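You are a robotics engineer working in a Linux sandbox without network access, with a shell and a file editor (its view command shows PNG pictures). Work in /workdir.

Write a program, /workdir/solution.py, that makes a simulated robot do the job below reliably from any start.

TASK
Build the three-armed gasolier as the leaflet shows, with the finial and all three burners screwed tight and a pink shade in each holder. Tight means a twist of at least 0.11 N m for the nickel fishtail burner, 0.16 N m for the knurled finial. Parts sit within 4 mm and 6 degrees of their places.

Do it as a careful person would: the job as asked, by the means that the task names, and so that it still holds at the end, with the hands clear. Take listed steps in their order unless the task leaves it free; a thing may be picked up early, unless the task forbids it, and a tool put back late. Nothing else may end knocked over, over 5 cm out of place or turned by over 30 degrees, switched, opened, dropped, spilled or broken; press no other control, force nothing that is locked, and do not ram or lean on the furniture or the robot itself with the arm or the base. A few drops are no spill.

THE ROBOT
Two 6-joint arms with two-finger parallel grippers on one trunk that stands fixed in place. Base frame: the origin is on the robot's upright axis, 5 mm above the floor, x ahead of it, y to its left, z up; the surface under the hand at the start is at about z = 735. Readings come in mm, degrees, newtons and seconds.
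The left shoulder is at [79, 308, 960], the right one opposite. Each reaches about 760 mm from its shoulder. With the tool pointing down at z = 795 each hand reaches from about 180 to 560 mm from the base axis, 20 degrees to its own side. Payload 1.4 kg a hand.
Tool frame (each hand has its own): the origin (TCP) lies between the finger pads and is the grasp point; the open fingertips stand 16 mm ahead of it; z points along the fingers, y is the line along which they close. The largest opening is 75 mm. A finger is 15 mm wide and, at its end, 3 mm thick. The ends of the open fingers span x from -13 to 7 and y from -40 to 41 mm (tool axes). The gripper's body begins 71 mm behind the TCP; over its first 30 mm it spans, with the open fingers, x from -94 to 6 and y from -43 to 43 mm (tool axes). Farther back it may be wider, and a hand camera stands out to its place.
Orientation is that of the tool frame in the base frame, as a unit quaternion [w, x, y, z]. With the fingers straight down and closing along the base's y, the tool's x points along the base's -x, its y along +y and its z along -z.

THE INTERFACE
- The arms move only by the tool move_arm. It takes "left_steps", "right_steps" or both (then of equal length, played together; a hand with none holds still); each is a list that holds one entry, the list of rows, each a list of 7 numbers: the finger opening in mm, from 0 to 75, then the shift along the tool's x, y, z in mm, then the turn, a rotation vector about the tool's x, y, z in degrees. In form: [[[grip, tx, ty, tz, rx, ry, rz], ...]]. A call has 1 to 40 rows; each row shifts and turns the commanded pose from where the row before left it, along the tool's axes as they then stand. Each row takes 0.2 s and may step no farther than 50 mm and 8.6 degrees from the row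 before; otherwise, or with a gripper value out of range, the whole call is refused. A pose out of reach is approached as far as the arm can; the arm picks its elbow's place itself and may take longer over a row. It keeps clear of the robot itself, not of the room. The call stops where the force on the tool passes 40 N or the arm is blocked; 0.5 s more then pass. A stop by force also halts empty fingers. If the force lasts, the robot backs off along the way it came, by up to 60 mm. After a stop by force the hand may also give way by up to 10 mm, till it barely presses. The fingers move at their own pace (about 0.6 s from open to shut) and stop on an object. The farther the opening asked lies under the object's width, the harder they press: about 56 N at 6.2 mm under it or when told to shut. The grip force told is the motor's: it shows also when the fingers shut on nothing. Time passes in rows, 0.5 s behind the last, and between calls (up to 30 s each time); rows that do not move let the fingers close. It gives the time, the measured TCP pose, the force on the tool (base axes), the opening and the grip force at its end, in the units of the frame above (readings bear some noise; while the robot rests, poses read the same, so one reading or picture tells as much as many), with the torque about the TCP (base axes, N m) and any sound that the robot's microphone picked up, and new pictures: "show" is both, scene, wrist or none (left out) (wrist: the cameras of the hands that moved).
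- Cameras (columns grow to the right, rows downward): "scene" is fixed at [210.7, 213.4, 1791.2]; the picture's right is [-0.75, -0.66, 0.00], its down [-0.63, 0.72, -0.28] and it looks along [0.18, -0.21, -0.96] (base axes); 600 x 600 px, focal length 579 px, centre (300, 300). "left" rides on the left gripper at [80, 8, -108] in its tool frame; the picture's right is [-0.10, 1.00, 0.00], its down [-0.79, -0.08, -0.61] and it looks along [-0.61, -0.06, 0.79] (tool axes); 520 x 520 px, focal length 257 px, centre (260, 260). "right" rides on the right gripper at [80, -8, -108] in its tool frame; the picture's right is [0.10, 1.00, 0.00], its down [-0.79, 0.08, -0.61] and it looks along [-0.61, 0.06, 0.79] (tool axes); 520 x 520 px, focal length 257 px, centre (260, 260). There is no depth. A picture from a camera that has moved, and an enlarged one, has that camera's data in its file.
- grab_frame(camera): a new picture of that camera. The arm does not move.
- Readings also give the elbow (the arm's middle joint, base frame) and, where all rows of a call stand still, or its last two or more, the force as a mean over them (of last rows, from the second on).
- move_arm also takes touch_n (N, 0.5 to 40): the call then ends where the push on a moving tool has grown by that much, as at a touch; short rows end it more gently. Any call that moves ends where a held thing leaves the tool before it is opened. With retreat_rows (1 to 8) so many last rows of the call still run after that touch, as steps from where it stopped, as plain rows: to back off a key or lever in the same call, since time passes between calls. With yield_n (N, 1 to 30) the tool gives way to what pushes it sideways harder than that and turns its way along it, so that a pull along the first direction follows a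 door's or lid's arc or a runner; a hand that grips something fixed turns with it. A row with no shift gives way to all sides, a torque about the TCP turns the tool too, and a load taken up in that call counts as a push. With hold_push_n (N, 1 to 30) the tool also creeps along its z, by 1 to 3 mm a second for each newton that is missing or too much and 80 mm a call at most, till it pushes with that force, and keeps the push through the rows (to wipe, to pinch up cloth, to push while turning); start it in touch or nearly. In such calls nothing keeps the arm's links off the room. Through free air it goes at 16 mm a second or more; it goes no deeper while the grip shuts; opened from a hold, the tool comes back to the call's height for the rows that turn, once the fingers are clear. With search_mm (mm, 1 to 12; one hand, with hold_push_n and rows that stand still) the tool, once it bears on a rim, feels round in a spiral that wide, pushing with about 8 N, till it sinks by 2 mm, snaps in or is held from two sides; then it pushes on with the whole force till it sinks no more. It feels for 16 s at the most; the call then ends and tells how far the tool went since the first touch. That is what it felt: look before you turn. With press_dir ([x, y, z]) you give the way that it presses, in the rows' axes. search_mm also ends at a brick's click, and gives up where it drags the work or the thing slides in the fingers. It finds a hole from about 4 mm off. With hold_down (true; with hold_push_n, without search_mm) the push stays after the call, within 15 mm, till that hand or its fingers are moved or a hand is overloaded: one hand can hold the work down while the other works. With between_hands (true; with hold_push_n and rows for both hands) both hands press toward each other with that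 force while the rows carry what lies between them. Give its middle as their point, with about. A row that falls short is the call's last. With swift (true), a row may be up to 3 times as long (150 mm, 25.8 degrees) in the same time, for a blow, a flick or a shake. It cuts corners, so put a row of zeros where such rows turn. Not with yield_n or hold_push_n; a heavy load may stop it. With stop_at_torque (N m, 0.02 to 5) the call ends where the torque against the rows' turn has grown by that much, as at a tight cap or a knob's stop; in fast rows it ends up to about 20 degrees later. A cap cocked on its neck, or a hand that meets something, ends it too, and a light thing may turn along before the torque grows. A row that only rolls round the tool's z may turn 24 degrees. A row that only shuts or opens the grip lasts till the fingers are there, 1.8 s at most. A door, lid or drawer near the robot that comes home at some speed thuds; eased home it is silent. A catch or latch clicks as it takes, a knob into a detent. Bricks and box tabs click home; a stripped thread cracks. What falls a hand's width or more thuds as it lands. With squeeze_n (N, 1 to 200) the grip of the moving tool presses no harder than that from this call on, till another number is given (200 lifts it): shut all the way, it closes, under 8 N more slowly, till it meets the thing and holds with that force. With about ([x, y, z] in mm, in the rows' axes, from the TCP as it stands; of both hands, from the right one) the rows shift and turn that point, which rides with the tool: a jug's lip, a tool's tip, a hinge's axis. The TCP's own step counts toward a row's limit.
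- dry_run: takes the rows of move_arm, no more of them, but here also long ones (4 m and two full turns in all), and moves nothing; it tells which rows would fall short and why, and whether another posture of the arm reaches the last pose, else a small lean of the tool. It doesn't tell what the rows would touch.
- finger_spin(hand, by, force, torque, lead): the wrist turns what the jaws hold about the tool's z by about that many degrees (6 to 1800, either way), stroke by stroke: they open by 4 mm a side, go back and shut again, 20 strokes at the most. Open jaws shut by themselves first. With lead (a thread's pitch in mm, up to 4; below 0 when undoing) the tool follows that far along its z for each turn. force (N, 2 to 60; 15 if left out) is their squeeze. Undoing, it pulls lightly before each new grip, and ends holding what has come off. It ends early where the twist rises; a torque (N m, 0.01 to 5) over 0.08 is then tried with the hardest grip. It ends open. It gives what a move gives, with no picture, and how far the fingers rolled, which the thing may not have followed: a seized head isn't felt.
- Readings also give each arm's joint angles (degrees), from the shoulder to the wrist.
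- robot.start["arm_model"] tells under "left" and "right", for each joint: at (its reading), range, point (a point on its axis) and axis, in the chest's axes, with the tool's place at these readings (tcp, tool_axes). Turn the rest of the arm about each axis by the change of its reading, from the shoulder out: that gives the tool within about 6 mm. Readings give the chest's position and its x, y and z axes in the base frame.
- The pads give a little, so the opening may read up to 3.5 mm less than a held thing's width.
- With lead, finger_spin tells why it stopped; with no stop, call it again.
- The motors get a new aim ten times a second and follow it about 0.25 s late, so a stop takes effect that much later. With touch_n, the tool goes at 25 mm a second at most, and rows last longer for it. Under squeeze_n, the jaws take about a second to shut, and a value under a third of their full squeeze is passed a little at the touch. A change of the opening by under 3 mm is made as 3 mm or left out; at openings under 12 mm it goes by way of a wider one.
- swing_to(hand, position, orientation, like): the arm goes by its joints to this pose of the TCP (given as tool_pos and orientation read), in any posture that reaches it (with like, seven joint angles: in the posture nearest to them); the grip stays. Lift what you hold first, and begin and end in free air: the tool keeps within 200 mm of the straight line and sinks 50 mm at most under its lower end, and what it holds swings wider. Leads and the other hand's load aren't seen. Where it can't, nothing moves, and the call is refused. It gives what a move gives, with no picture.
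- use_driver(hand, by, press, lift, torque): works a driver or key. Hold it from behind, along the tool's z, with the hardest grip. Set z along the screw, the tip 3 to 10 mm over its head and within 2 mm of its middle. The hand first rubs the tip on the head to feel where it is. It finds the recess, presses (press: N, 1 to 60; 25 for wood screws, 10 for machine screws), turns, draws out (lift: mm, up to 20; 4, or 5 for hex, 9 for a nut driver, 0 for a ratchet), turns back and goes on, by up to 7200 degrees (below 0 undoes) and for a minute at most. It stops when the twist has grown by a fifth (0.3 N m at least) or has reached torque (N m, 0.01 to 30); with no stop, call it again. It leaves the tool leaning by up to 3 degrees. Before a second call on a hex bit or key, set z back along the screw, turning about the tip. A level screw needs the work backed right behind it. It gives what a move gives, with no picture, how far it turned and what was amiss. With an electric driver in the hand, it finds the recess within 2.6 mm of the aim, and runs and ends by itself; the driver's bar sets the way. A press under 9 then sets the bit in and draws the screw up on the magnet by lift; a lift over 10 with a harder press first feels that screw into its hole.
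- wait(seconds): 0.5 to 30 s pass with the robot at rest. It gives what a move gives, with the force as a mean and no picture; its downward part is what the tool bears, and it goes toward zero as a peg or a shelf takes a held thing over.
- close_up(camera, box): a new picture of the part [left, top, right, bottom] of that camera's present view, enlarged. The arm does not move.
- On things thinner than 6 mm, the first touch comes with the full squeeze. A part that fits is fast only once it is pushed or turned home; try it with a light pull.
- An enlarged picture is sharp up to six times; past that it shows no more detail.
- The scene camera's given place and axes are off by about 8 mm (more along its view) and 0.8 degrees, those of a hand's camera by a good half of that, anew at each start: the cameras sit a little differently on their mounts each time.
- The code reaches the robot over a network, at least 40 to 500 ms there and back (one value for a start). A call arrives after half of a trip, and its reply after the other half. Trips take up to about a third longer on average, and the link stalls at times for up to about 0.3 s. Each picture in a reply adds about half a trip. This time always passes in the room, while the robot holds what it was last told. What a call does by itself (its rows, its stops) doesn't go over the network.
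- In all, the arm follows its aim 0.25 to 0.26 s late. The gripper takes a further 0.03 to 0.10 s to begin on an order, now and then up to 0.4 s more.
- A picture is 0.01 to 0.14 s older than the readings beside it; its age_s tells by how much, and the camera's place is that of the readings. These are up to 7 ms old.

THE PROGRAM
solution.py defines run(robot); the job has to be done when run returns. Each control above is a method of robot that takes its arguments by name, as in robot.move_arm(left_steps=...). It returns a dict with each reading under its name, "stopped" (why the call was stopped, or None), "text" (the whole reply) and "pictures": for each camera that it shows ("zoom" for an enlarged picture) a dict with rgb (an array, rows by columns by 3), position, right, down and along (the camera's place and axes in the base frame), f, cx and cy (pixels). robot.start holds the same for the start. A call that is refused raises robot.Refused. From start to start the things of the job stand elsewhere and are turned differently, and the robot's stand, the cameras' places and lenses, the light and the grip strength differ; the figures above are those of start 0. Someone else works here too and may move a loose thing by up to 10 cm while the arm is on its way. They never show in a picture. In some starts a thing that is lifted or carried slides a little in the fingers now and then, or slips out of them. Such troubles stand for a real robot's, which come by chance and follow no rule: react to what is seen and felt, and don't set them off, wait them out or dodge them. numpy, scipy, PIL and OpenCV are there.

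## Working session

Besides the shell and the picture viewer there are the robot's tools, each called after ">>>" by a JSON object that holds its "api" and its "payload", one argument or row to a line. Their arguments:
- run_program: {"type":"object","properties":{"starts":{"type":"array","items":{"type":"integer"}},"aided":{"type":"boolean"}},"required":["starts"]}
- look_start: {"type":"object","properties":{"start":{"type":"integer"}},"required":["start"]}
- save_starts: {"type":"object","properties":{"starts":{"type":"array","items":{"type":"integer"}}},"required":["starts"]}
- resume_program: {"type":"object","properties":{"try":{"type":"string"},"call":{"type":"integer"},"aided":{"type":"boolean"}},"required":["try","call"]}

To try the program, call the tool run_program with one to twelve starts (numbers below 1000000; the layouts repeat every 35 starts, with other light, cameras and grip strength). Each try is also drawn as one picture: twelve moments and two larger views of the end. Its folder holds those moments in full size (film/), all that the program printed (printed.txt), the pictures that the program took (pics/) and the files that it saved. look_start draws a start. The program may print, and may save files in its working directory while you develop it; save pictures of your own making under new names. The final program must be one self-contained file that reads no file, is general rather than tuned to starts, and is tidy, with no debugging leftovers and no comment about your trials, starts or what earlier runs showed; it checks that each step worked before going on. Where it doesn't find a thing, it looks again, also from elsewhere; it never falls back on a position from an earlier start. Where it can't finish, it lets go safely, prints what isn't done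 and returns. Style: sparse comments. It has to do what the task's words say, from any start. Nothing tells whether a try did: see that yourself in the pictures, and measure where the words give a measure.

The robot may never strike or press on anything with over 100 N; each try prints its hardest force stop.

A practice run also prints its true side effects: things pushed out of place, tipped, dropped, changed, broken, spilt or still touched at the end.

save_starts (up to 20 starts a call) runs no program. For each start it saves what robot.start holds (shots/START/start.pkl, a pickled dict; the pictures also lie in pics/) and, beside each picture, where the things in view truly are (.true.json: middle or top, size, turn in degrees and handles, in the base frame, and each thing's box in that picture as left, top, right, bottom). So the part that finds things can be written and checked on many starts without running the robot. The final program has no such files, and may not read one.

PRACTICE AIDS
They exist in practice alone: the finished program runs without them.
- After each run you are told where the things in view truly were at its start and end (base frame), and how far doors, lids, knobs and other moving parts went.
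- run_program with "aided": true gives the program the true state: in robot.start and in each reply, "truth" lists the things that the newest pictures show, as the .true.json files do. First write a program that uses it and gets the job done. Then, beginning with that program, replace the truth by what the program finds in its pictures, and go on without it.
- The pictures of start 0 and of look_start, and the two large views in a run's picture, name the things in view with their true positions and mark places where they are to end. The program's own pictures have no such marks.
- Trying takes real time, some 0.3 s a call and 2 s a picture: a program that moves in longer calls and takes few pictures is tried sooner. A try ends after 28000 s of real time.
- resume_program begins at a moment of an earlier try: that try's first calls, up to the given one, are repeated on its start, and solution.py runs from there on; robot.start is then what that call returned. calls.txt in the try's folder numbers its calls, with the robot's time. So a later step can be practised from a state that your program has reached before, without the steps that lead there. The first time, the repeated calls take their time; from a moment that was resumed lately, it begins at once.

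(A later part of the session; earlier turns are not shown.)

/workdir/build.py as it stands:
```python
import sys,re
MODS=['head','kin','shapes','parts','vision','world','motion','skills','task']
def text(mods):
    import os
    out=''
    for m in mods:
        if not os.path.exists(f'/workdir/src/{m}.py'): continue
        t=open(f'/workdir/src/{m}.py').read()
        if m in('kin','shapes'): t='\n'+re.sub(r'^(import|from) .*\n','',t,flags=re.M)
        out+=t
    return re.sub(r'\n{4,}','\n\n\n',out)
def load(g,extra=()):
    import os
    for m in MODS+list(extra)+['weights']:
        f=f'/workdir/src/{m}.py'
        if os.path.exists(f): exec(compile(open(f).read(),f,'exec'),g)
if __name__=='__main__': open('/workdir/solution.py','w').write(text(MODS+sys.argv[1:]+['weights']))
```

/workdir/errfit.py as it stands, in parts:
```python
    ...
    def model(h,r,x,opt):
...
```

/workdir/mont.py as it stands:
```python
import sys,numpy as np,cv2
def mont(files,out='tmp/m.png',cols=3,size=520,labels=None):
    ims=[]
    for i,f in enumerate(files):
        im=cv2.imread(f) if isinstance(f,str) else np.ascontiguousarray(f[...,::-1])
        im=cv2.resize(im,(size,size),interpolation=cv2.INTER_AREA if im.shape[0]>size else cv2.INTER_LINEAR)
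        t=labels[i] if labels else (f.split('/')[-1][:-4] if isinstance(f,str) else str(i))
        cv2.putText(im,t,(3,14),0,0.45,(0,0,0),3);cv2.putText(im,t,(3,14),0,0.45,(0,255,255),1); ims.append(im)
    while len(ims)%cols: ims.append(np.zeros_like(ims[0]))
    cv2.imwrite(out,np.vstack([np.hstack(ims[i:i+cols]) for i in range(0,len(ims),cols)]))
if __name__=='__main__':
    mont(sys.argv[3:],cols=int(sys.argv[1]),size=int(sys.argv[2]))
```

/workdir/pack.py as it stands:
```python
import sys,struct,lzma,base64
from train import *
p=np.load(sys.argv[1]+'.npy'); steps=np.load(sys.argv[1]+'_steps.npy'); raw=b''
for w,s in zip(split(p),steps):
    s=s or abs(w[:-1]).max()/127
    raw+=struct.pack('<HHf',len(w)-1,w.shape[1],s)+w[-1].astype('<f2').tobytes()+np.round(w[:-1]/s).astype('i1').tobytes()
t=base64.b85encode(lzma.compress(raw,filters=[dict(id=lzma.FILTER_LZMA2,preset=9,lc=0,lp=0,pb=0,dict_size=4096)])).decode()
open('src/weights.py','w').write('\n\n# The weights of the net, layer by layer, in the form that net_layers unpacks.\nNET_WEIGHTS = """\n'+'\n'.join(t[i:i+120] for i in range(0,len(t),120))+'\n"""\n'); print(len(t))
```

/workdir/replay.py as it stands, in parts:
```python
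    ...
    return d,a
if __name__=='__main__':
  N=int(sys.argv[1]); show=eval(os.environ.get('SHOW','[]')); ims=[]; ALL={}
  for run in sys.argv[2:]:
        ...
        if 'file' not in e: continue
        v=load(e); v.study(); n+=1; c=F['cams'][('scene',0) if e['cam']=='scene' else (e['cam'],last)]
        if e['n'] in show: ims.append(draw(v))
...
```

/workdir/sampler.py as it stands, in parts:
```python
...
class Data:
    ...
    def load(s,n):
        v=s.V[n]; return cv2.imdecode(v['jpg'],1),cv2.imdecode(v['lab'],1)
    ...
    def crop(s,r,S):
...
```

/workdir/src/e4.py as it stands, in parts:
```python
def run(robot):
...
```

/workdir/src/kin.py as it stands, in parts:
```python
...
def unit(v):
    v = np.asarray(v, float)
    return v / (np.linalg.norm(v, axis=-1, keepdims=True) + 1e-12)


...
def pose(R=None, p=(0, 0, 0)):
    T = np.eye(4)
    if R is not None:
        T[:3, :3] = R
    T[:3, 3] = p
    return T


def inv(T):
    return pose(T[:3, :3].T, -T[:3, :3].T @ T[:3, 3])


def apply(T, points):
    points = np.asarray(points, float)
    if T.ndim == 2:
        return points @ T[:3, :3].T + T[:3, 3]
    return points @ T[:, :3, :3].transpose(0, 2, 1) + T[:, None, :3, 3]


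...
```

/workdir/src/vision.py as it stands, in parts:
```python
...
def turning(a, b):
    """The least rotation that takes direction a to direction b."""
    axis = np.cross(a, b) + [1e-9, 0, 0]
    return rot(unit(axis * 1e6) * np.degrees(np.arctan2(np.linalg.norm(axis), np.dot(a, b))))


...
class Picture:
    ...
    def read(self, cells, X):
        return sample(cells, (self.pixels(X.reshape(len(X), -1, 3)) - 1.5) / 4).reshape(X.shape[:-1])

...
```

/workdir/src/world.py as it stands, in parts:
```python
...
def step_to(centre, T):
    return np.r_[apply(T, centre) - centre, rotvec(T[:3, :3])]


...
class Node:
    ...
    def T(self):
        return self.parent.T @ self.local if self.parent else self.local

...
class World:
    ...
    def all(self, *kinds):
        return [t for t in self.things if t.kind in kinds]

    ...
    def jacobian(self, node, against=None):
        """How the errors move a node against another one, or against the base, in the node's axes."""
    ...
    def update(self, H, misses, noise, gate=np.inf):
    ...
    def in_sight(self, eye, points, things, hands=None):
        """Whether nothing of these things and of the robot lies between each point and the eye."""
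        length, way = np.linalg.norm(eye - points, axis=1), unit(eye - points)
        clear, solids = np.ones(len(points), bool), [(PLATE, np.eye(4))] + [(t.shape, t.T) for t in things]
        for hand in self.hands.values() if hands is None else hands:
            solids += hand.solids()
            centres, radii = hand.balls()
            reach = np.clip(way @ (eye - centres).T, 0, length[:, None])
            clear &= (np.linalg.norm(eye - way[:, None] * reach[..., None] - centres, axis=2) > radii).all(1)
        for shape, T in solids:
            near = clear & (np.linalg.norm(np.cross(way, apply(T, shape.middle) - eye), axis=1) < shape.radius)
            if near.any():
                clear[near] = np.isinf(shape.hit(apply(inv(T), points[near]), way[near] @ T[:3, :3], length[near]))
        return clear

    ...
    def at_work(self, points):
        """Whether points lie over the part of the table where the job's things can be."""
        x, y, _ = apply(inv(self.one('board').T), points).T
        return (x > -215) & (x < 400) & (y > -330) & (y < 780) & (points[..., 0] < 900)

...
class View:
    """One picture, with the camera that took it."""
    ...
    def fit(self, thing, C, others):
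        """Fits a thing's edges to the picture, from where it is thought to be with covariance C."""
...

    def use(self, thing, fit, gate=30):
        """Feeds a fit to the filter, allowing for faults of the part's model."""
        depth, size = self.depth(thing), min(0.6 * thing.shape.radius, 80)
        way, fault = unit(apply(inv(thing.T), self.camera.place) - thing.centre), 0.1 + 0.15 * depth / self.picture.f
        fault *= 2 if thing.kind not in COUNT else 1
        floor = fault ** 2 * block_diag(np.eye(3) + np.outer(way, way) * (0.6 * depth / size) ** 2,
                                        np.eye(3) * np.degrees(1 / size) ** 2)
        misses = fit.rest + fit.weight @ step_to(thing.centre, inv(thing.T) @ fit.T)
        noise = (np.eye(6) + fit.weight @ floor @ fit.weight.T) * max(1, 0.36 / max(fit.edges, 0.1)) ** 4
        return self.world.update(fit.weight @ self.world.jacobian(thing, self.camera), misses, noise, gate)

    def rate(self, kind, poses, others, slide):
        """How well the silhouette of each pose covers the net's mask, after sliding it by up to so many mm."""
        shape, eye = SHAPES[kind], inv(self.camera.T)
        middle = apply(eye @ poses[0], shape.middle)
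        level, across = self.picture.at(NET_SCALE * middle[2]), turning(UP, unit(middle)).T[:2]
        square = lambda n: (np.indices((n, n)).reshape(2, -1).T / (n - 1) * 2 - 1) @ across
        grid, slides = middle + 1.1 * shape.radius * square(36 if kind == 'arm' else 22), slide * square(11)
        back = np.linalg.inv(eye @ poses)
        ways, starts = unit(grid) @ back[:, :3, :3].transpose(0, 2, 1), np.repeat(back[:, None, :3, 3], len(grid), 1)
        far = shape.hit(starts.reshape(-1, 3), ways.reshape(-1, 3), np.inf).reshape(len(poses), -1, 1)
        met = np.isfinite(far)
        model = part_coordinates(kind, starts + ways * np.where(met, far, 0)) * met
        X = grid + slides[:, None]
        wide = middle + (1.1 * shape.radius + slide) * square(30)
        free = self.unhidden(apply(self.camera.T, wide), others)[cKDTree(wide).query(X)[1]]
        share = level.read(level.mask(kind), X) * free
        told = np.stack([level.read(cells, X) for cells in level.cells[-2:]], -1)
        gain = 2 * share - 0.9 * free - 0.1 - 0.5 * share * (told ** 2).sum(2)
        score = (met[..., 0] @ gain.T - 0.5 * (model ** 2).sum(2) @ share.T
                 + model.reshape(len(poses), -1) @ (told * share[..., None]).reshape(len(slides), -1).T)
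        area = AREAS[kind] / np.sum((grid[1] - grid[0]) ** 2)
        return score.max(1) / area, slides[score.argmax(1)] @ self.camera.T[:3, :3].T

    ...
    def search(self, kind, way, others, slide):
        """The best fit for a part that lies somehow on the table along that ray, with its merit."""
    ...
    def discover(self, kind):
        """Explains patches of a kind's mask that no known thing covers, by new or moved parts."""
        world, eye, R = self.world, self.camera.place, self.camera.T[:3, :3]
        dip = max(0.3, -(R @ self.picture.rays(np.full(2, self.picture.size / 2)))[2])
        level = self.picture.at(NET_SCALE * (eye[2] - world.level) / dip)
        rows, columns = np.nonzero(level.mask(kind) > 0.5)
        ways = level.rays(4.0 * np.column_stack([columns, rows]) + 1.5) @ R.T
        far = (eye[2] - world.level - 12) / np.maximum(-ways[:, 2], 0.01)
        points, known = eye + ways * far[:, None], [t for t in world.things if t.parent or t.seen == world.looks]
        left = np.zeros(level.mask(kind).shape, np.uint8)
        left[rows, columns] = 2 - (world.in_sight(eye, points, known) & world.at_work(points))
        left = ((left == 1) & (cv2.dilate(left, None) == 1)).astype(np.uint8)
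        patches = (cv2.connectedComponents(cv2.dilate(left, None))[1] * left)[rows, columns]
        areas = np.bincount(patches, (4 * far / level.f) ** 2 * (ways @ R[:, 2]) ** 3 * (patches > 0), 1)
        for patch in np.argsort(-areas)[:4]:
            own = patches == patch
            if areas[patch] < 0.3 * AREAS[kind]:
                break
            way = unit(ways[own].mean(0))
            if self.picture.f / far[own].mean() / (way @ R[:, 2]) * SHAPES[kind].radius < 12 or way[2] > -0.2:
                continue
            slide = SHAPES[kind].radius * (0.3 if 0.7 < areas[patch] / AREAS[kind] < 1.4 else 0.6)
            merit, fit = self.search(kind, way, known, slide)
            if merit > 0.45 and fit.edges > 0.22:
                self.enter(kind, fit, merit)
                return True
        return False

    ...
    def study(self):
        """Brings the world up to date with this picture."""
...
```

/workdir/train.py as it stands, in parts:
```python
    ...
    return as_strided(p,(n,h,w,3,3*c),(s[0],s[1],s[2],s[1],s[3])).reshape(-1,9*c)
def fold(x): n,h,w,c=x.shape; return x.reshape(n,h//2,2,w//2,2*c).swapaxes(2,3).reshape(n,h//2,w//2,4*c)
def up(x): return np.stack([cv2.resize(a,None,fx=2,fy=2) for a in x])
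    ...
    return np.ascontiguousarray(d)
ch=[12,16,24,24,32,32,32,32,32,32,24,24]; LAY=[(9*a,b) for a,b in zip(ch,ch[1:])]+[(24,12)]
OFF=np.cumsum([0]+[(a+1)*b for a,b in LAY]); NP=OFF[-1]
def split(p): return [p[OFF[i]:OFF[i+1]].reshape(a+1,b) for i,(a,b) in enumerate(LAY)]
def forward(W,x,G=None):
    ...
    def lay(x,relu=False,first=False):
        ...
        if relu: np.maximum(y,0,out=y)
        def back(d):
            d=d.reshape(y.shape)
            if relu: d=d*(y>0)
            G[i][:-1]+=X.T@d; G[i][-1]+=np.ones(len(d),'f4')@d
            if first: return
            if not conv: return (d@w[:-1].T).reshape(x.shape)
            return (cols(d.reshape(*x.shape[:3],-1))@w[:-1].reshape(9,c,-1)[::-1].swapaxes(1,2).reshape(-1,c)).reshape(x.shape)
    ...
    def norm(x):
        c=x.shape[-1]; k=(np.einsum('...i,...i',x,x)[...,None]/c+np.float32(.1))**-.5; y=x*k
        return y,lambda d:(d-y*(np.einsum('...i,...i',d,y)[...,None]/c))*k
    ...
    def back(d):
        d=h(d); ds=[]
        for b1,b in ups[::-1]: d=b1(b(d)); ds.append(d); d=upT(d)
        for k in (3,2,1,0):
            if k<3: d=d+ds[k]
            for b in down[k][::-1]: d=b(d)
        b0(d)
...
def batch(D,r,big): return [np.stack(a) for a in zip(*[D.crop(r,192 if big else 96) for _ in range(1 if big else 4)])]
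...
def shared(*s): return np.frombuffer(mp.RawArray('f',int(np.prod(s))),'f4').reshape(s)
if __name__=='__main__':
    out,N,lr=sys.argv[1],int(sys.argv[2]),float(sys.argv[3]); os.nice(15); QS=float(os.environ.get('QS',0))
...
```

View /workdir/tmp/m.png

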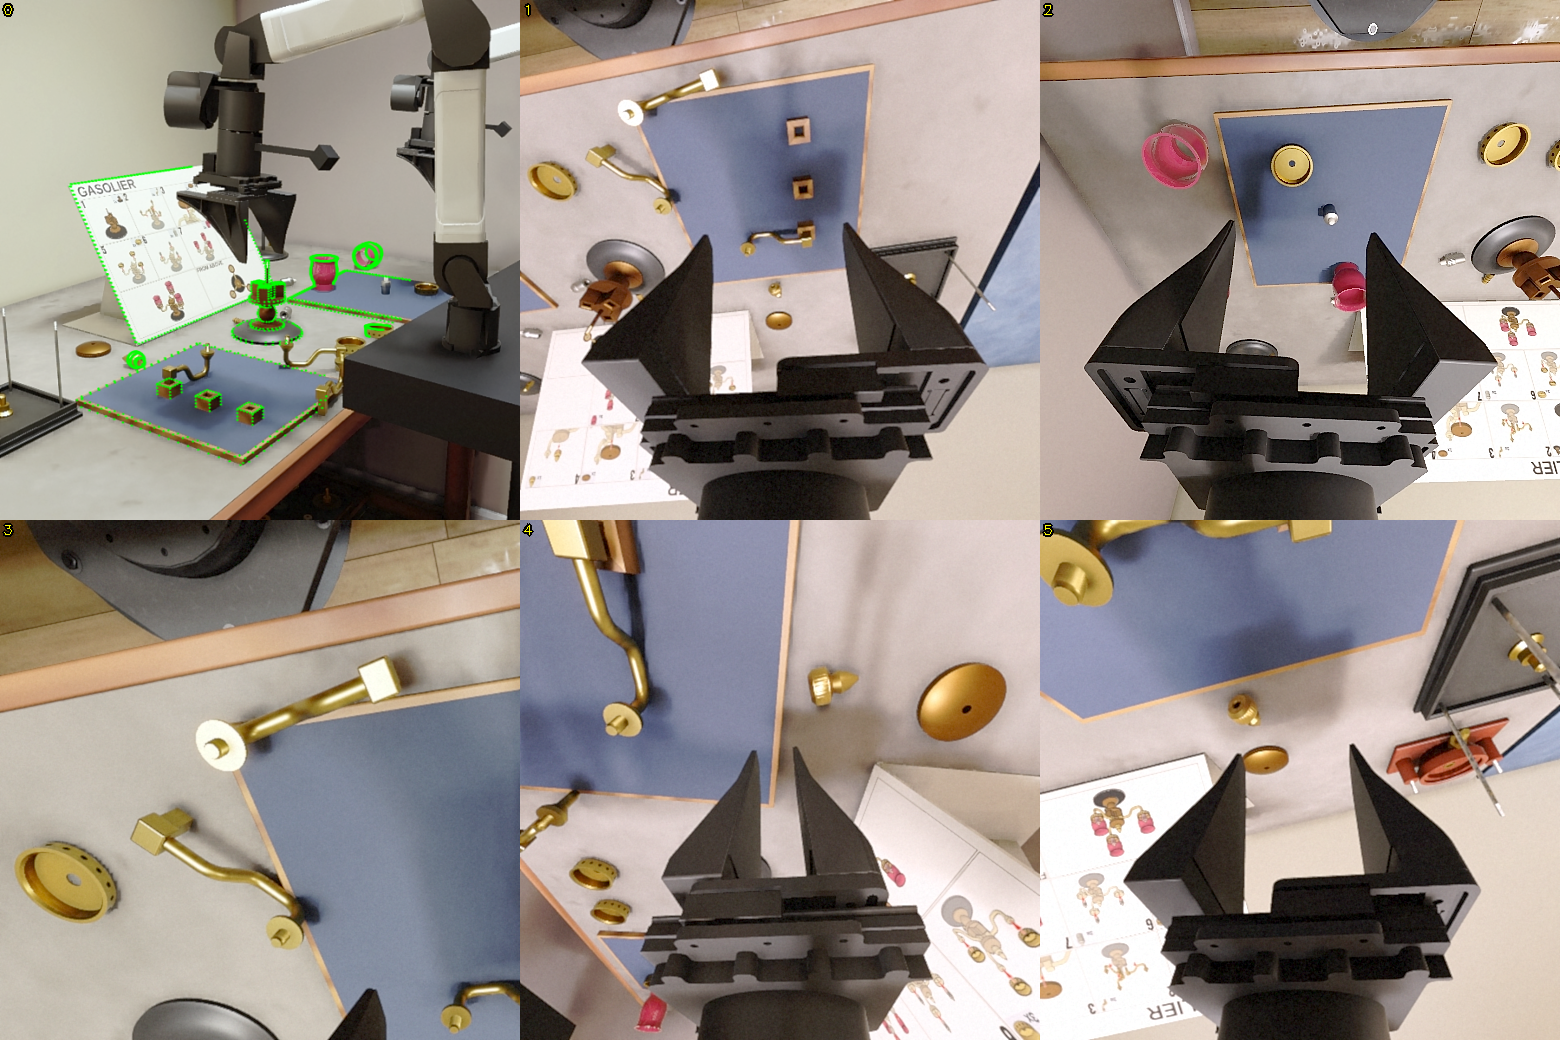

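```bash
cd /workdir && sed -i 's/length, way = np.linalg.norm(eye - points, axis=1), unit(eye - points)/length, way = np.linalg.norm(eye - points, axis=1) - 25, unit(eye - points)/' src/world.py && SHOW=[1,2,3,8,12,16] python replay.py 30 runs/012_start116; python - <<'EOF'
import pickle,cv2,numpy as np
V=pickle.load(open('data/c116.pkl','rb'))
for v in V[1:30:9]:
    L=cv2.imdecode(v['lab'],1)
    print([(k,L[L[...,0]==i][:,1:].mean(0).round(),L[L[...,0]==i][:,1:].std(0).round()) for i,k in enumerate(v['kinds']) if v['area'][i]>200][:5])
EOF
```

```text
runs/012_start116 True
 t/view 0.95 level -0.8 boa 3/0 rac 1/0 lea 3/0 sta 1/0 fin 1/0 hol 3/1? sha 10/2 sha 4/1 arm 1/0? arm 1/0 cov 0/0 hol 2/2 hol 2/2? hol 3/1 hol 2/5 bur 2/1 bur 3/0 sha 4/0 bur 191/90? [(16, 'burner', 6, 32), (18, 'burner', 6, 32), (24, 'stand', 8, 4)]
stand 4 [1.  0.6] [5.7 3.1]
arm 2 [0.5 0.4] [0.6 0.5]
burner 4 [ 3.2 16.5] [ 5.7 32.2]
shade 2 [1.7 2. ] [2.4 3.4]
holder 2 [0.3 0.5] [0.4 0.5]
finial 3 [1.3 3.5] [1.4 3.5]
[('stand', array([ 18., 165.]), array([ 7., 25.])), ('arm', array([138., 111.]), array([60., 85.])), ('arm', array([157., 134.]), array([57., 84.])), ('holder', array([140., 192.]), array([81., 58.])), ('arm', array([133., 196.]), array([70., 38.]))]
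[('cover', array([171., 188.]), array([64., 63.])), ('finial', array([ 46., 191.]), array([55., 58.])), ('rack', array([0., 0.]), array([0., 0.])), ('leaflet', array([0., 0.]), array([0., 0.]))]
[('cover', array([158., 205.]), array([63., 52.])), ('finial', array([ 78., 197.]), array([66., 57.])), ('rack', array([0., 0.]), array([0., 0.]))]
[('shade', array([160., 220.]), array([72., 24.])), ('board', array([0., 0.]), array([0., 0.]))]
```

View /workdir/tmp/m.png

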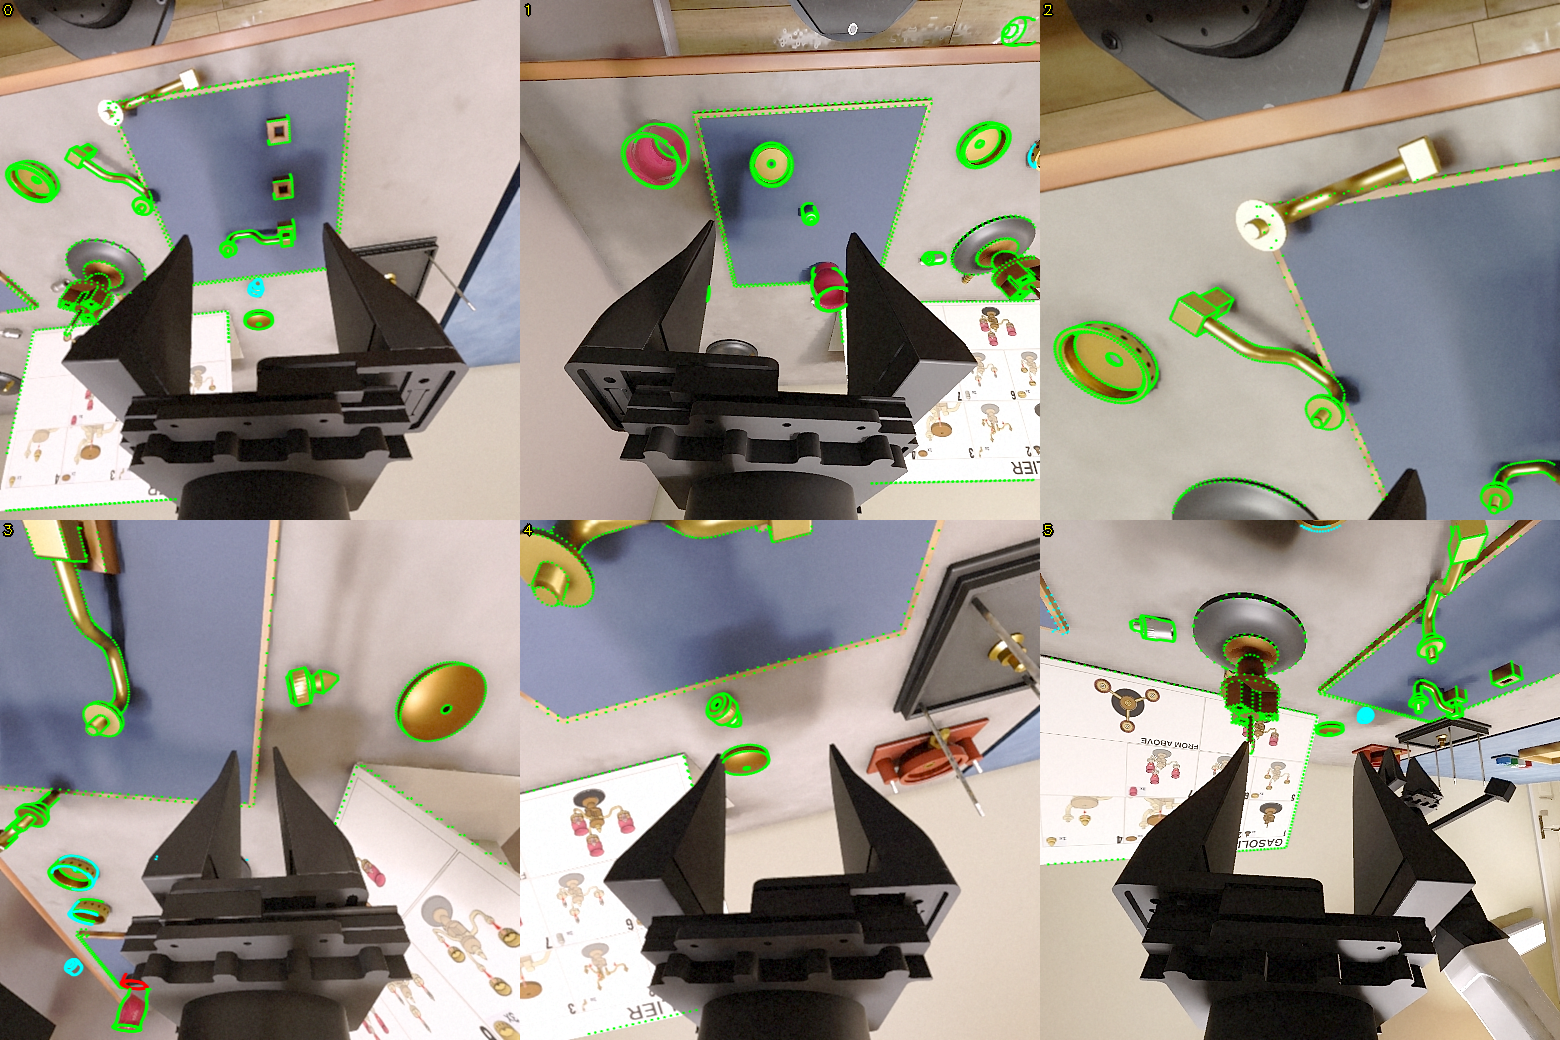

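```bash
cd /workdir && cat > shownet.py <<'EOF'
from train import *
from mont import mont
p=np.load(sys.argv[1]); D=Data(sys.argv[2:]); r=np.random.default_rng(3); ims=[]
while len(ims)<54:
    x,y=D.crop(r,128)
    if ((y[...,0]==2)|(y[...,0]==6)).sum()<60: continue
    o=forward(split(p),x[None])[0][0]; m=(y[...,10:11]>0); f=lambda a:cv2.resize((np.clip(np.dstack([a,0*a[...,0]])*127+128,0,255)*m).astype('u1'),(128,128),interpolation=0)
    ims+=[np.clip(np.exp(x/1.7+4.5)-20,0,255).astype('u1'),f(y[...,11:13]),f(o[...,10:12])]
mont(ims,cols=9,size=128,labels=['']*100)
EOF
python shownet.py nets/a.npy data/c10*.pkl data/c3*.pkl
```

```text
(no output)
```

View /workdir/tmp/m.png

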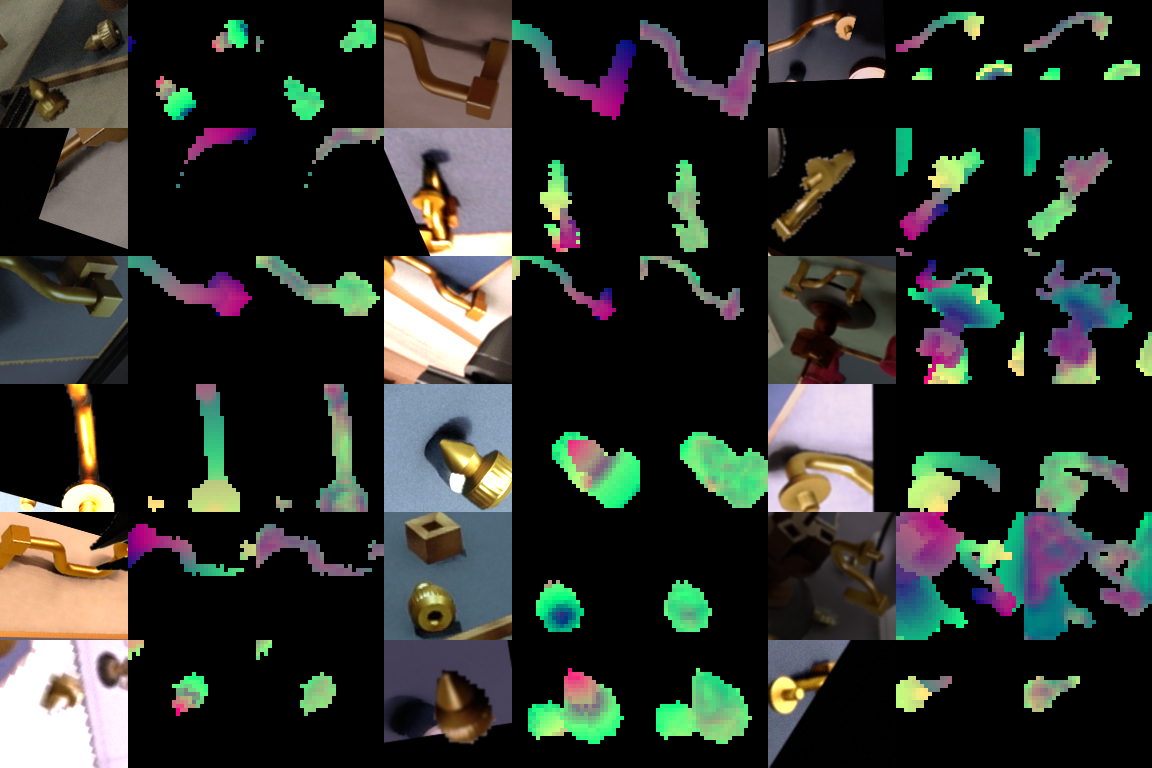

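```bash
cd /workdir && python - <<'EOF'
import re
src=open('train.py').read().split("if __name__")[0].replace("        def back(d):\n            d=d.reshape(y.shape)","        ACT.setdefault(i,[]).append(y)\n        def back(d):\n            d=d.reshape(y.shape)")
ACT={}; exec(src); np.set_printoptions(precision=2)
p=np.load('nets/a.npy'); D=Data(['data/c106.pkl']); r=np.random.default_rng(0)
for k in range(20): forward(split(p),batch(D,r,True)[0])
for i,a in ACT.items():
    a=np.vstack(a); s=np.linalg.svd(a-a.mean(0),compute_uv=False)/np.sqrt(len(a)); print(i,'act',np.percentile((a>0).mean(0),[0,25,50,75,100]),'sv',s[[0,1,3,7,11,-1]],'w',split(p)[i][:-1].std().round(3))
EOF
```

```text
0 act [0.1  0.23 0.34 0.54 0.83] sv [1.57 1.39 0.92 0.42 0.29 0.21] w 0.226
1 act [0.08 0.19 0.27 0.4  0.76] sv [1.67 1.52 0.71 0.55 0.48 0.25] w 0.2
2 act [0.04 0.11 0.23 0.51 0.87] sv [3.57 2.45 1.27 0.88 0.75 0.39] w 0.176
3 act [0.04 0.11 0.15 0.31 0.82] sv [2.38 1.59 1.04 0.83 0.74 0.28] w 0.187
4 act [0.03 0.12 0.18 0.42 0.9 ] sv [4.67 2.8  2.01 1.47 1.24 0.51] w 0.174
5 act [0.05 0.09 0.13 0.18 0.51] sv [2.24 1.86 1.26 1.03 0.83 0.36] w 0.177
6 act [0.06 0.16 0.34 0.47 0.84] sv [4.47 3.81 2.87 1.94 1.6  0.44] w 0.167
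7 act [0.07 0.26 0.46 0.59 0.99] sv [3.77 2.83 2.04 1.68 1.25 0.28] w 0.177
8 act [0.   0.12 0.28 0.59 0.99] sv [4.82 3.51 2.18 1.36 0.93 0.  ] w 0.179
9 act [0.04 0.12 0.35 0.79 0.98] sv [4.95 3.59 2.45 1.41 0.88 0.26] w 0.198
10 act [0.16 0.57 0.85 0.93 0.99] sv [5.14 3.45 2.07 1.38 0.96 0.26] w 0.169
11 act [0.18 1.   1.   1.   1.  ] sv [24.97  4.32  2.32  0.97  0.17  0.17] w 1.109
```

```bash
cd /workdir && pkill -STOP -f "train.py nets/a"; for lr in 0.0008 0.003; do python train.py nets/t 2000 $lr | tail -1; done
```

```text
2000 249 [39.637  0.618  0.871  0.759  0.591  0.675  0.761  0.571] [29.138  0.546  0.897  0.707  0.631  0.608  0.828  0.621]
2000 234 [28.775  0.553  0.834  0.651  0.52   0.62   0.736  0.565] [20.65   0.467  0.851  0.55   0.597  0.596  0.741  0.601]
```

```bash
cd /workdir && python train.py nets/t 2000 0.009 | tail -1; python - <<'EOF'
s=open('train.py').read()
s=s.replace("ch=[12,16,","ch=[9,16,").replace("def fold(x): n,h,w,c=x.shape; return x.reshape(n,h//2,2,w//2,2*c).swapaxes(2,3).reshape(n,h//2,w//2,4*c)",
"""def fold1(x):
    gx,gy=cv2.Sobel(x,-1,1,0),cv2.Sobel(x,-1,0,1); xx,yy,xy=(cv2.transform(a,np.ones((1,3))) for a in (gx*gx,gy*gy,gx*gy)); m=xx+yy; k=2/(m+.6); g=cv2.transform(x,np.array([[.25,.25,.25],[2,-2,0],[1,1,-2.]]))
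    h=lambda a:cv2.resize(a,None,fx=.5,fy=.5,interpolation=cv2.INTER_AREA); g=h(g)
    return np.dstack([g,2*(g-cv2.blur(g,(9,9))),h((xx-yy)*k),h(2*xy*k),h(m*k)-.7])
def fold(x): return np.stack([fold1(a) for a in x])""")
open('train2.py','w').write(s)
EOF
python train2.py nets/t 2000 0.003 | tail -1
```

```text
2000 230 [27.872  0.546  0.819  0.629  0.515  0.621  0.733  0.566] [20.923  0.479  0.827  0.535  0.531  0.57   0.78   0.611]
2000 231 [27.068  0.529  0.817  0.633  0.51   0.609  0.732  0.556] [20.366  0.446  0.841  0.543  0.585  0.588  0.786  0.613]
```

```bash
cd /workdir && rm train2.py; pkill -CONT -f "train.py nets/a"; while pgrep -f "train.py nets/[a]" >/dev/null; do sleep 5; done; tail -3 tmp/train_a.txt
```

```text
Still running in the background as job /tmp/bash_jobs.1000/c3563d88290b (pid 4391).
```

```bash
sleep 570
```

```text
(no output)
```

```bash
sleep 480; tail -3 /workdir/tmp/train_a.txt
```

```text
20000 3406 [13.14   0.374  0.728  0.465  0.332  0.546  0.653  0.517] [13.512  0.344  0.765  0.455  0.443  0.576  0.67   0.562]
22000 3634 [12.526  0.367  0.72   0.464  0.328  0.543  0.648  0.515] [12.572  0.35   0.751  0.458  0.424  0.572  0.668  0.566]
24000 3864 [12.258  0.363  0.716  0.457  0.32   0.542  0.645  0.512] [12.391  0.345  0.754  0.452  0.421  0.57   0.667  0.566]
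```

```bash
cd /workdir && python pack.py nets/a; (python replay.py 60 runs/012_start10* runs/012_start11[123] > tmp/r1.txt 2>&1 &); python replay.py 60 runs/012_start11[4-8] runs/012_start1[23]*; sleep 15; cat tmp/r1.txt
```

```text
78645
runs/012_start114 True
 t/view 0.70 level 0.5 boa 5/0 rac 4/0 lea 2/0 sta 4/0 arm 4/0 arm 5/0 arm 4/1 cov 4/0 hol 6/1? hol 5/1 hol 5/8 bur 5/0 bur 5/3 sha 5/1 sha 5/0 sha 5/0 bur 5/1 hol 5/1 hol 6/1? fin 5/1 hol 5/1? hol 5/5? hol 7/1? [(16, 'burner', 4, 26), (20, 'shade', 8, 2), (32, 'shade', 5, 2), (51, 'shade', 8, 3)]
runs/012_start116 True
 t/view 0.62 level 0.7 boa 2/0 rac 2/0 lea 2/0 sta 2/0 cov 2/0 fin 2/0 hol 2/1 sha 3/0 sha 3/1 arm 2/0 hol 3/3? hol 3/0 hol 2/0 bur 1/2 bur 3/0 sha 4/0 arm 2/0 bur 1/1 hol 3/0? hol 4/165 [(16, 'burner', 9, 12), (18, 'burner', 16, 159), (24, 'stand', 8, 4), (48, 'holder', 8, 164), (55, 'holder', 4, 164), (57, 'holder', 2, 165)]
runs/012_start117 True
 t/view 0.59 level -0.7 boa 8/0 rac 8/0 lea 9/0 sta 8/0 arm 7/0 sha 7/0 sha 8/0 cov 7/0 fin 7/1 hol 7/1 hol 9/10? hol 7/1 bur 8/1 bur 8/0 bur 7/1 hol 8/8? sha 8/0 hol 7/1 arm 8/0 arm 8/0 hol 12/1 [(36, 'holder', 18, 3), (37, 'holder', 12, 1), (38, 'holder', 12, 1)]
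runs/012_start118 True
 t/view 0.63 level 0.3 boa 6/0 rac 6/0 lea 5/0 sta 6/0 arm 6/0 arm 6/0 cov 6/1 hol 4/2 hol 6/0 bur 4/15 bur 5/8 sha 6/0 sha 7/0 sha 6/0 arm 6/0 hol 6/0 bur 6/0 hol 6/0 bur 6/0 fin 6/0 [(20, 'burner', 4, 15), (20, 'shade', 7, 3), (33, 'burner', 3, 15), (35, 'burner', 3, 16), (37, 'burner', 4, 16), (39, 'burner', 4, 16)]
runs/012_start125 True
 t/view 0.69 level -0.4 boa 6/0 rac 5/0 lea 4/1 sta 6/0 arm 5/0 arm 5/0 arm 6/0 cov 5/0 hol 7/0? hol 6/3 hol 6/1? bur 6/0 bur 5/0 sha 5/1 sha 6/1 bur 6/0 hol 7/0 hol 6/0 fin 5/0 bur 5/0 sha 6/0 hol 7/0 hol 7/8? hol 8/11? hol 6/1 bur 10/17? [(55, 'holder', 4, 11)]
runs/012_start136 True
 t/view 0.64 level 0.3 boa 5/0 rac 4/0 lea 5/0 sta 4/0 cov 2/0 hol 5/0 hol 4/0 sha 4/1 sha 6/0 arm 4/0 arm 4/0 fin 4/0 hol 5/1 hol 5/2 sha 5/2 hol 5/1 arm 4/0 bur 2/13 bur 6/0 bur 5/0 sha 6/0 []
burner 85 [0.7 0.4] [3.4 8.4]
shade 62 [0.8 0.4] [2.6 1.9]
stand 53 [0.5 0.2] [1.3 0.5]
arm 65 [0.4 0.2] [1.3 0.5]
cover 13 [1.2 0.3] [1.5 0.5]
finial 31 [0.8 0.6] [1.5 2.3]
holder 101 [0.5 0.5] [2.4 4.9]
runs/012_start106 True
 t/view 0.68 level 2.0 boa 10/0 rac 11/0 lea 9/0 sta 10/0 arm 11/0 arm 11/0 arm 10/1 cov 11/0 fin 14/72 sha 11/0 sha 10/0 sha 10/0 hol 10/0 bur 11/1 hol 10/0 hol 8/1? bur 10/0 hol 10/1 hol 9/4 bur 10/1 hol 10/0? [(16, 'burner', 13, 175)]
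runs/012_start107 True
 t/view 0.62 level -2.9 boa 4/0 rac 3/0 lea 6/0 sta 4/0 arm 4/0? arm 4/1 cov 4/0 fin 4/0 bur 4/1 sha 4/0 sha 4/1 hol 5/0 hol 4/0 hol 4/0 bur 4/1 bur 4/0 sha 5/0 hol 7/0? hol 5/6? sha 7/1? hol 6/1? [(53, 'shade', 4, 1)]
runs/012_start109 True
 t/view 1.16 level -2.1 boa 19/2 rac 14/1 lea 23/1 sta 10/2 arm 9/3 cov 16/0 fin 11/1 bur 18/14? hol 13/1 hol 27/0? hol 28/0 hol 28/0? sha 57/15? hol 14/2? sha 16/0 hol 12/16? sha 10/107 bur 24/2? bur 23/4 bur 23/2? hol 34/1? sha 11/1 sha 20/0? arm 13/1? [(20, 'shade', 42, 122), (24, 'shade', 9, 1), (25, 'shade', 7, 1), (32, 'shade', 6, 2), (36, 'burner', 6, 2), (51, 'shade', 30, 34), (55, 'burner', 3, 14), (55, 'holder', 5, 16)]
runs/012_start111 True
 t/view 0.62 level 0.5 boa 2/0 rac 3/0 lea 4/0 sta 3/0 arm 3/0 arm 3/0 cov 3/0 fin 3/0 hol 3/0 sha 3/0 sha 3/0 sha 4/2 arm 3/0 hol 2/1 hol 3/0 bur 3/0 hol 3/0 bur 3/0 bur 3/1 [(55, 'burner', 5, 9), (56, 'burner', 6, 8)]
runs/012_start112 True
 t/view 0.58 level 0.1 boa 8/0 rac 9/0 lea 7/1 sta 8/0 hol 8/0 hol 9/1? hol 8/1 sha 8/2 sha 8/0 sha 8/0 arm 9/0 arm 9/0 cov 9/0 fin 9/0 hol 9/0 bur 9/1 bur 8/2 bur 8/0 arm 9/0 hol 9/0 hol 8/0 bur 15/9? []
```

```bash
cd /workdir && python - <<'EOF'
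s=open('src/world.py').read()
s=s.replace("left[rows, columns] = 2 - (world.in_sight(eye, points, known) & world.at_work(points))","left[rows, columns] = 2 - (world.in_sight(eye, points + 60 * ways, known) & world.at_work(points))")
s=s.replace("points, known = eye + ways * far[:, None], [t for t in world.things if t.parent or t.seen == world.looks]","points = eye + ways * far[:, None]\n        known = [t for t in world.all('leaflet', 'nipple', *COUNT) if t.parent or t.seen == world.looks]")
s=s.replace("merit, fit = self.search(kind, way, known, slide)","merit, fit = self.search(kind, way, known + world.all('rack'), slide)")
open('src/world.py','w').write(s)
s=open('replay.py').read()
s=s.replace("if __name__=='__main__':\n","""REC=[]; CUR=[None]; _use=View.use
def use(self,thing,fit,gate=30):
    if CUR[0] is not None and thing.kind in COUNT:
        c,objs,tag=CUR[0]; A=self.camera.T@inv(c[0]); To=min((A@T for k,T in objs if k==thing.kind),key=lambda T:np.linalg.norm(apply(T,thing.centre)-apply(fit.T,thing.centre)))
        if thing.kind=='stand': To=max((To@pose(S[:3,:3]) for S in SOCKETS),key=lambda T:T[:3,0]@fit.T[:3,0])
        elif thing.kind!='arm': To=pose(turning(fit.T[:3,2],To[:3,2])@fit.T[:3,:3],To[:3,3])
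        d=step_to(thing.centre,inv(To)@fit.T); way=unit(apply(inv(To),self.camera.place)-thing.centre); m=fit.rest+fit.weight@d
        if c[1]>.25: REC.append((thing.kind,self.picture.f/self.depth(thing),self.depth(thing),fit.edges,fit.share,np.linalg.norm(np.cross(d[:3],way)),d[:3]@way,np.linalg.norm(d[3:]),m@np.linalg.solve(self.noise(thing,fit),m),tag))
    return _use(self,thing,fit,gate)
View.use=use
if __name__=='__main__':
""")
s=s.replace("v=load(e); v.study(); n+=1; c=F['cams'][('scene',0) if e['cam']=='scene' else (e['cam'],last)]","c=F['cams'][('scene',0) if e['cam']=='scene' else (e['cam'],last)]; CUR[0]=c,F['objs'],(run[-3:],e['n']); v=load(e); v.study(); n+=1; CUR[0]=None")
s=s.replace("  if ims:","  pickle.dump(REC,open(f'tmp/rec{sys.argv[2][-3:]}.pkl','wb'))\n  if ims:")
open('replay.py','w').write(s)
s=open('src/world.py').read()
a=s.index("    def use(self"); b=s.index("    def rate(self")
s=s[:a]+'''    def noise(self, thing, fit):
        """The noise of a fit, allowing for faults of the part's model."""
        depth, size = self.depth(thing), min(0.6 * thing.shape.radius, 80)
        way, fault = unit(apply(inv(thing.T), self.camera.place) - thing.centre), 0.1 + 0.15 * depth / self.picture.f
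        fault *= 2 if thing.kind not in COUNT else 1
        floor = fault ** 2 * block_diag(np.eye(3) + np.outer(way, way) * (0.6 * depth / size) ** 2,
                                        np.eye(3) * np.degrees(1 / size) ** 2)
        return (np.eye(6) + fit.weight @ floor @ fit.weight.T) * max(1, 0.36 / max(fit.edges, 0.1)) ** 4

    def use(self, thing, fit, gate=30):
        misses = fit.rest + fit.weight @ step_to(thing.centre, inv(thing.T) @ fit.T)
        H = fit.weight @ self.world.jacobian(thing, self.camera)
        return self.world.update(H, misses, self.noise(thing, fit), gate)

'''+s[b:]
open('src/world.py','w').write(s)
EOF
cat > recstat.py <<'EOF'
import pickle,glob,numpy as np
np.set_printoptions(precision=1,suppress=True,linewidth=200)
R=[r for f in glob.glob('tmp/rec*.pkl') for r in pickle.load(open(f,'rb'))]; K=np.array([r[0] for r in R]); A=np.array([r[1:9] for r in R])
def st(n,k):
    if k.sum()>3: a=A[k]; p=lambda x:np.percentile(x,[50,90]); print(n,k.sum(),'edge %.2f'%np.median(a[:,2]),'lat',p(a[:,4]),'dep%',np.percentile(100*a[:,5]/a[:,1],[10,50,90]),'rot',p(a[:,6]),'chi',p(a[:,7]))
for kind in sorted(set(K)):
    for lo,hi in((0,.8),(.8,1.6),(1.6,99)): st(f'{kind} {lo}',(K==kind)&(A[:,0]>lo)&(A[:,0]<=hi))
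for lo,hi in((0,.2),(.2,.3),(.3,.4),(.4,.5),(.5,.6),(.6,1)): st(f'edge {lo}',(A[:,2]>lo)&(A[:,2]<=hi))
EOF
cat > rall.sh <<'EOF'
rm -f tmp/rec*.pkl; python replay.py $1 runs/012_start10* runs/012_start11[123] > tmp/r1.txt 2>&1 &
python replay.py $1 runs/012_start11[4-8] runs/012_start1[23]* > tmp/r2.txt 2>&1; wait
EOF
bash rall.sh 60; python recstat.py; SHOW=[0,1,2,8,12,20] python replay.py 22 runs/012_start109 | head -2
```

```text
arm 0 132 edge 0.48 lat [0.4 1.2] dep% [-0.5 -0.2  0.1] rot [0.4 1.1] chi [1.  2.7]
arm 0.8 160 edge 0.53 lat [0.2 0.4] dep% [-0.6 -0.2  0.1] rot [0.4 0.8] chi [0.9 3. ]
arm 1.6 95 edge 0.55 lat [0.1 0.2] dep% [-0.4 -0.1  0.2] rot [0.3 0.7] chi [1.4 3.5]
burner 0 99 edge 0.42 lat [0.6 2.7] dep% [-0.9 -0.1  0.3] rot [ 1.7 15.8] chi [ 0.8 18.5]
burner 0.8 179 edge 0.49 lat [0.3 1.1] dep% [-0.9 -0.1  0.1] rot [0.8 9.1] chi [ 1.  10.4]
burner 1.6 133 edge 0.53 lat [0.1 0.3] dep% [-0.6 -0.1  0.1] rot [0.5 1.7] chi [1.  3.5]
cover 0 49 edge 0.56 lat [0.6 1.3] dep% [-0.8 -0.2  0. ] rot [0.4 3.2] chi [1.4 4. ]
cover 0.8 68 edge 0.64 lat [0.4 0.8] dep% [-1.  -0.4 -0.1] rot [0.3 1. ] chi [2.9 5.9]
cover 1.6 46 edge 0.63 lat [0.1 0.4] dep% [-0.7 -0.1  0.1] rot [0.3 0.7] chi [1.3 5.8]
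finial 0 27 edge 0.43 lat [0.5 2.3] dep% [-0.6 -0.1  0.3] rot [ 0.5 37.7] chi [ 0.9 50.9]
finial 0.8 68 edge 0.46 lat [0.2 0.6] dep% [-1.2 -0.2  0.2] rot [0.5 2.2] chi [1.1 4.5]
finial 1.6 60 edge 0.46 lat [0.1 0.2] dep% [-0.6 -0.3  0.1] rot [0.4 0.9] chi [1.1 3.3]
holder 0 128 edge 0.35 lat [0.7 1.5] dep% [-1.1 -0.2  0.1] rot [0.5 7.9] chi [ 1.8 11.7]
holder 0.8 179 edge 0.44 lat [0.3 0.8] dep% [-1.9 -0.2  0.1] rot [0.5 4.7] chi [1.7 7.9]
holder 1.6 104 edge 0.53 lat [0.1 0.3] dep% [-0.6 -0.1  0.1] rot [0.4 0.9] chi [1.2 3.9]
shade 0 160 edge 0.42 lat [0.7 1.8] dep% [-2.1 -0.2  0. ] rot [0.6 4.4] chi [ 3.1 11.2]
shade 0.8 172 edge 0.45 lat [0.3 1.2] dep% [-1.3 -0.2  0.2] rot [0.4 2. ] chi [ 2.3 14.3]
shade 1.6 121 edge 0.52 lat [0.1 0.6] dep% [-0.5 -0.   0.2] rot [0.2 0.7] chi [1.3 6.5]
stand 0 76 edge 0.48 lat [0.4 1. ] dep% [-0.6 -0.2  0.1] rot [0.3 1.4] chi [1.9 7. ]
stand 0.8 97 edge 0.56 lat [0.2 0.5] dep% [-0.5 -0.2  0.1] rot [0.2 0.8] chi [1.6 4.1]
stand 1.6 79 edge 0.58 lat [0.1 0.3] dep% [-0.4 -0.1  0.1] rot [0.1 0.3] chi [1.1 2.8]
edge 0 16 edge 0.19 lat [ 2.7 25.8] dep% [-4.8 -0.1  0.1] rot [ 2.2 72.7] chi [  1.8 287.1]
edge 0.2 104 edge 0.27 lat [0.7 2.4] dep% [-1.8 -0.1  0.1] rot [ 0.5 11.8] chi [0.9 9. ]
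edge 0.3 321 edge 0.36 lat [0.5 1.3] dep% [-1.1 -0.2  0.1] rot [0.6 7.2] chi [ 2.  14.4]
edge 0.4 761 edge 0.46 lat [0.3 1.2] dep% [-0.8 -0.1  0.1] rot [0.5 2.6] chi [1.5 6.7]
edge 0.5 734 edge 0.54 lat [0.2 0.6] dep% [-0.8 -0.2  0.1] rot [0.3 1.6] chi [1.2 4.6]
edge 0.6 296 edge 0.65 lat [0.2 0.7] dep% [-0.7 -0.2  0.1] rot [0.3 1.1] chi [1.1 3.8]
runs/012_start109 True
 t/view 1.24 level -0.4 boa 20/2 rac 14/1 lea 25/1 sta 12/2 arm 12/3? cov 16/0 fin 12/1 bur 20/0 sha 17/0 hol 14/2 hol 17/1 hol 30/0? bur 26/5? sha 22/0 sha 10/1? sha 31/121? [(20, 'shade', 50, 121)]Exception ignored on flushing sys.stdout:
BrokenPipeError: [Errno 32] Broken pipe
```

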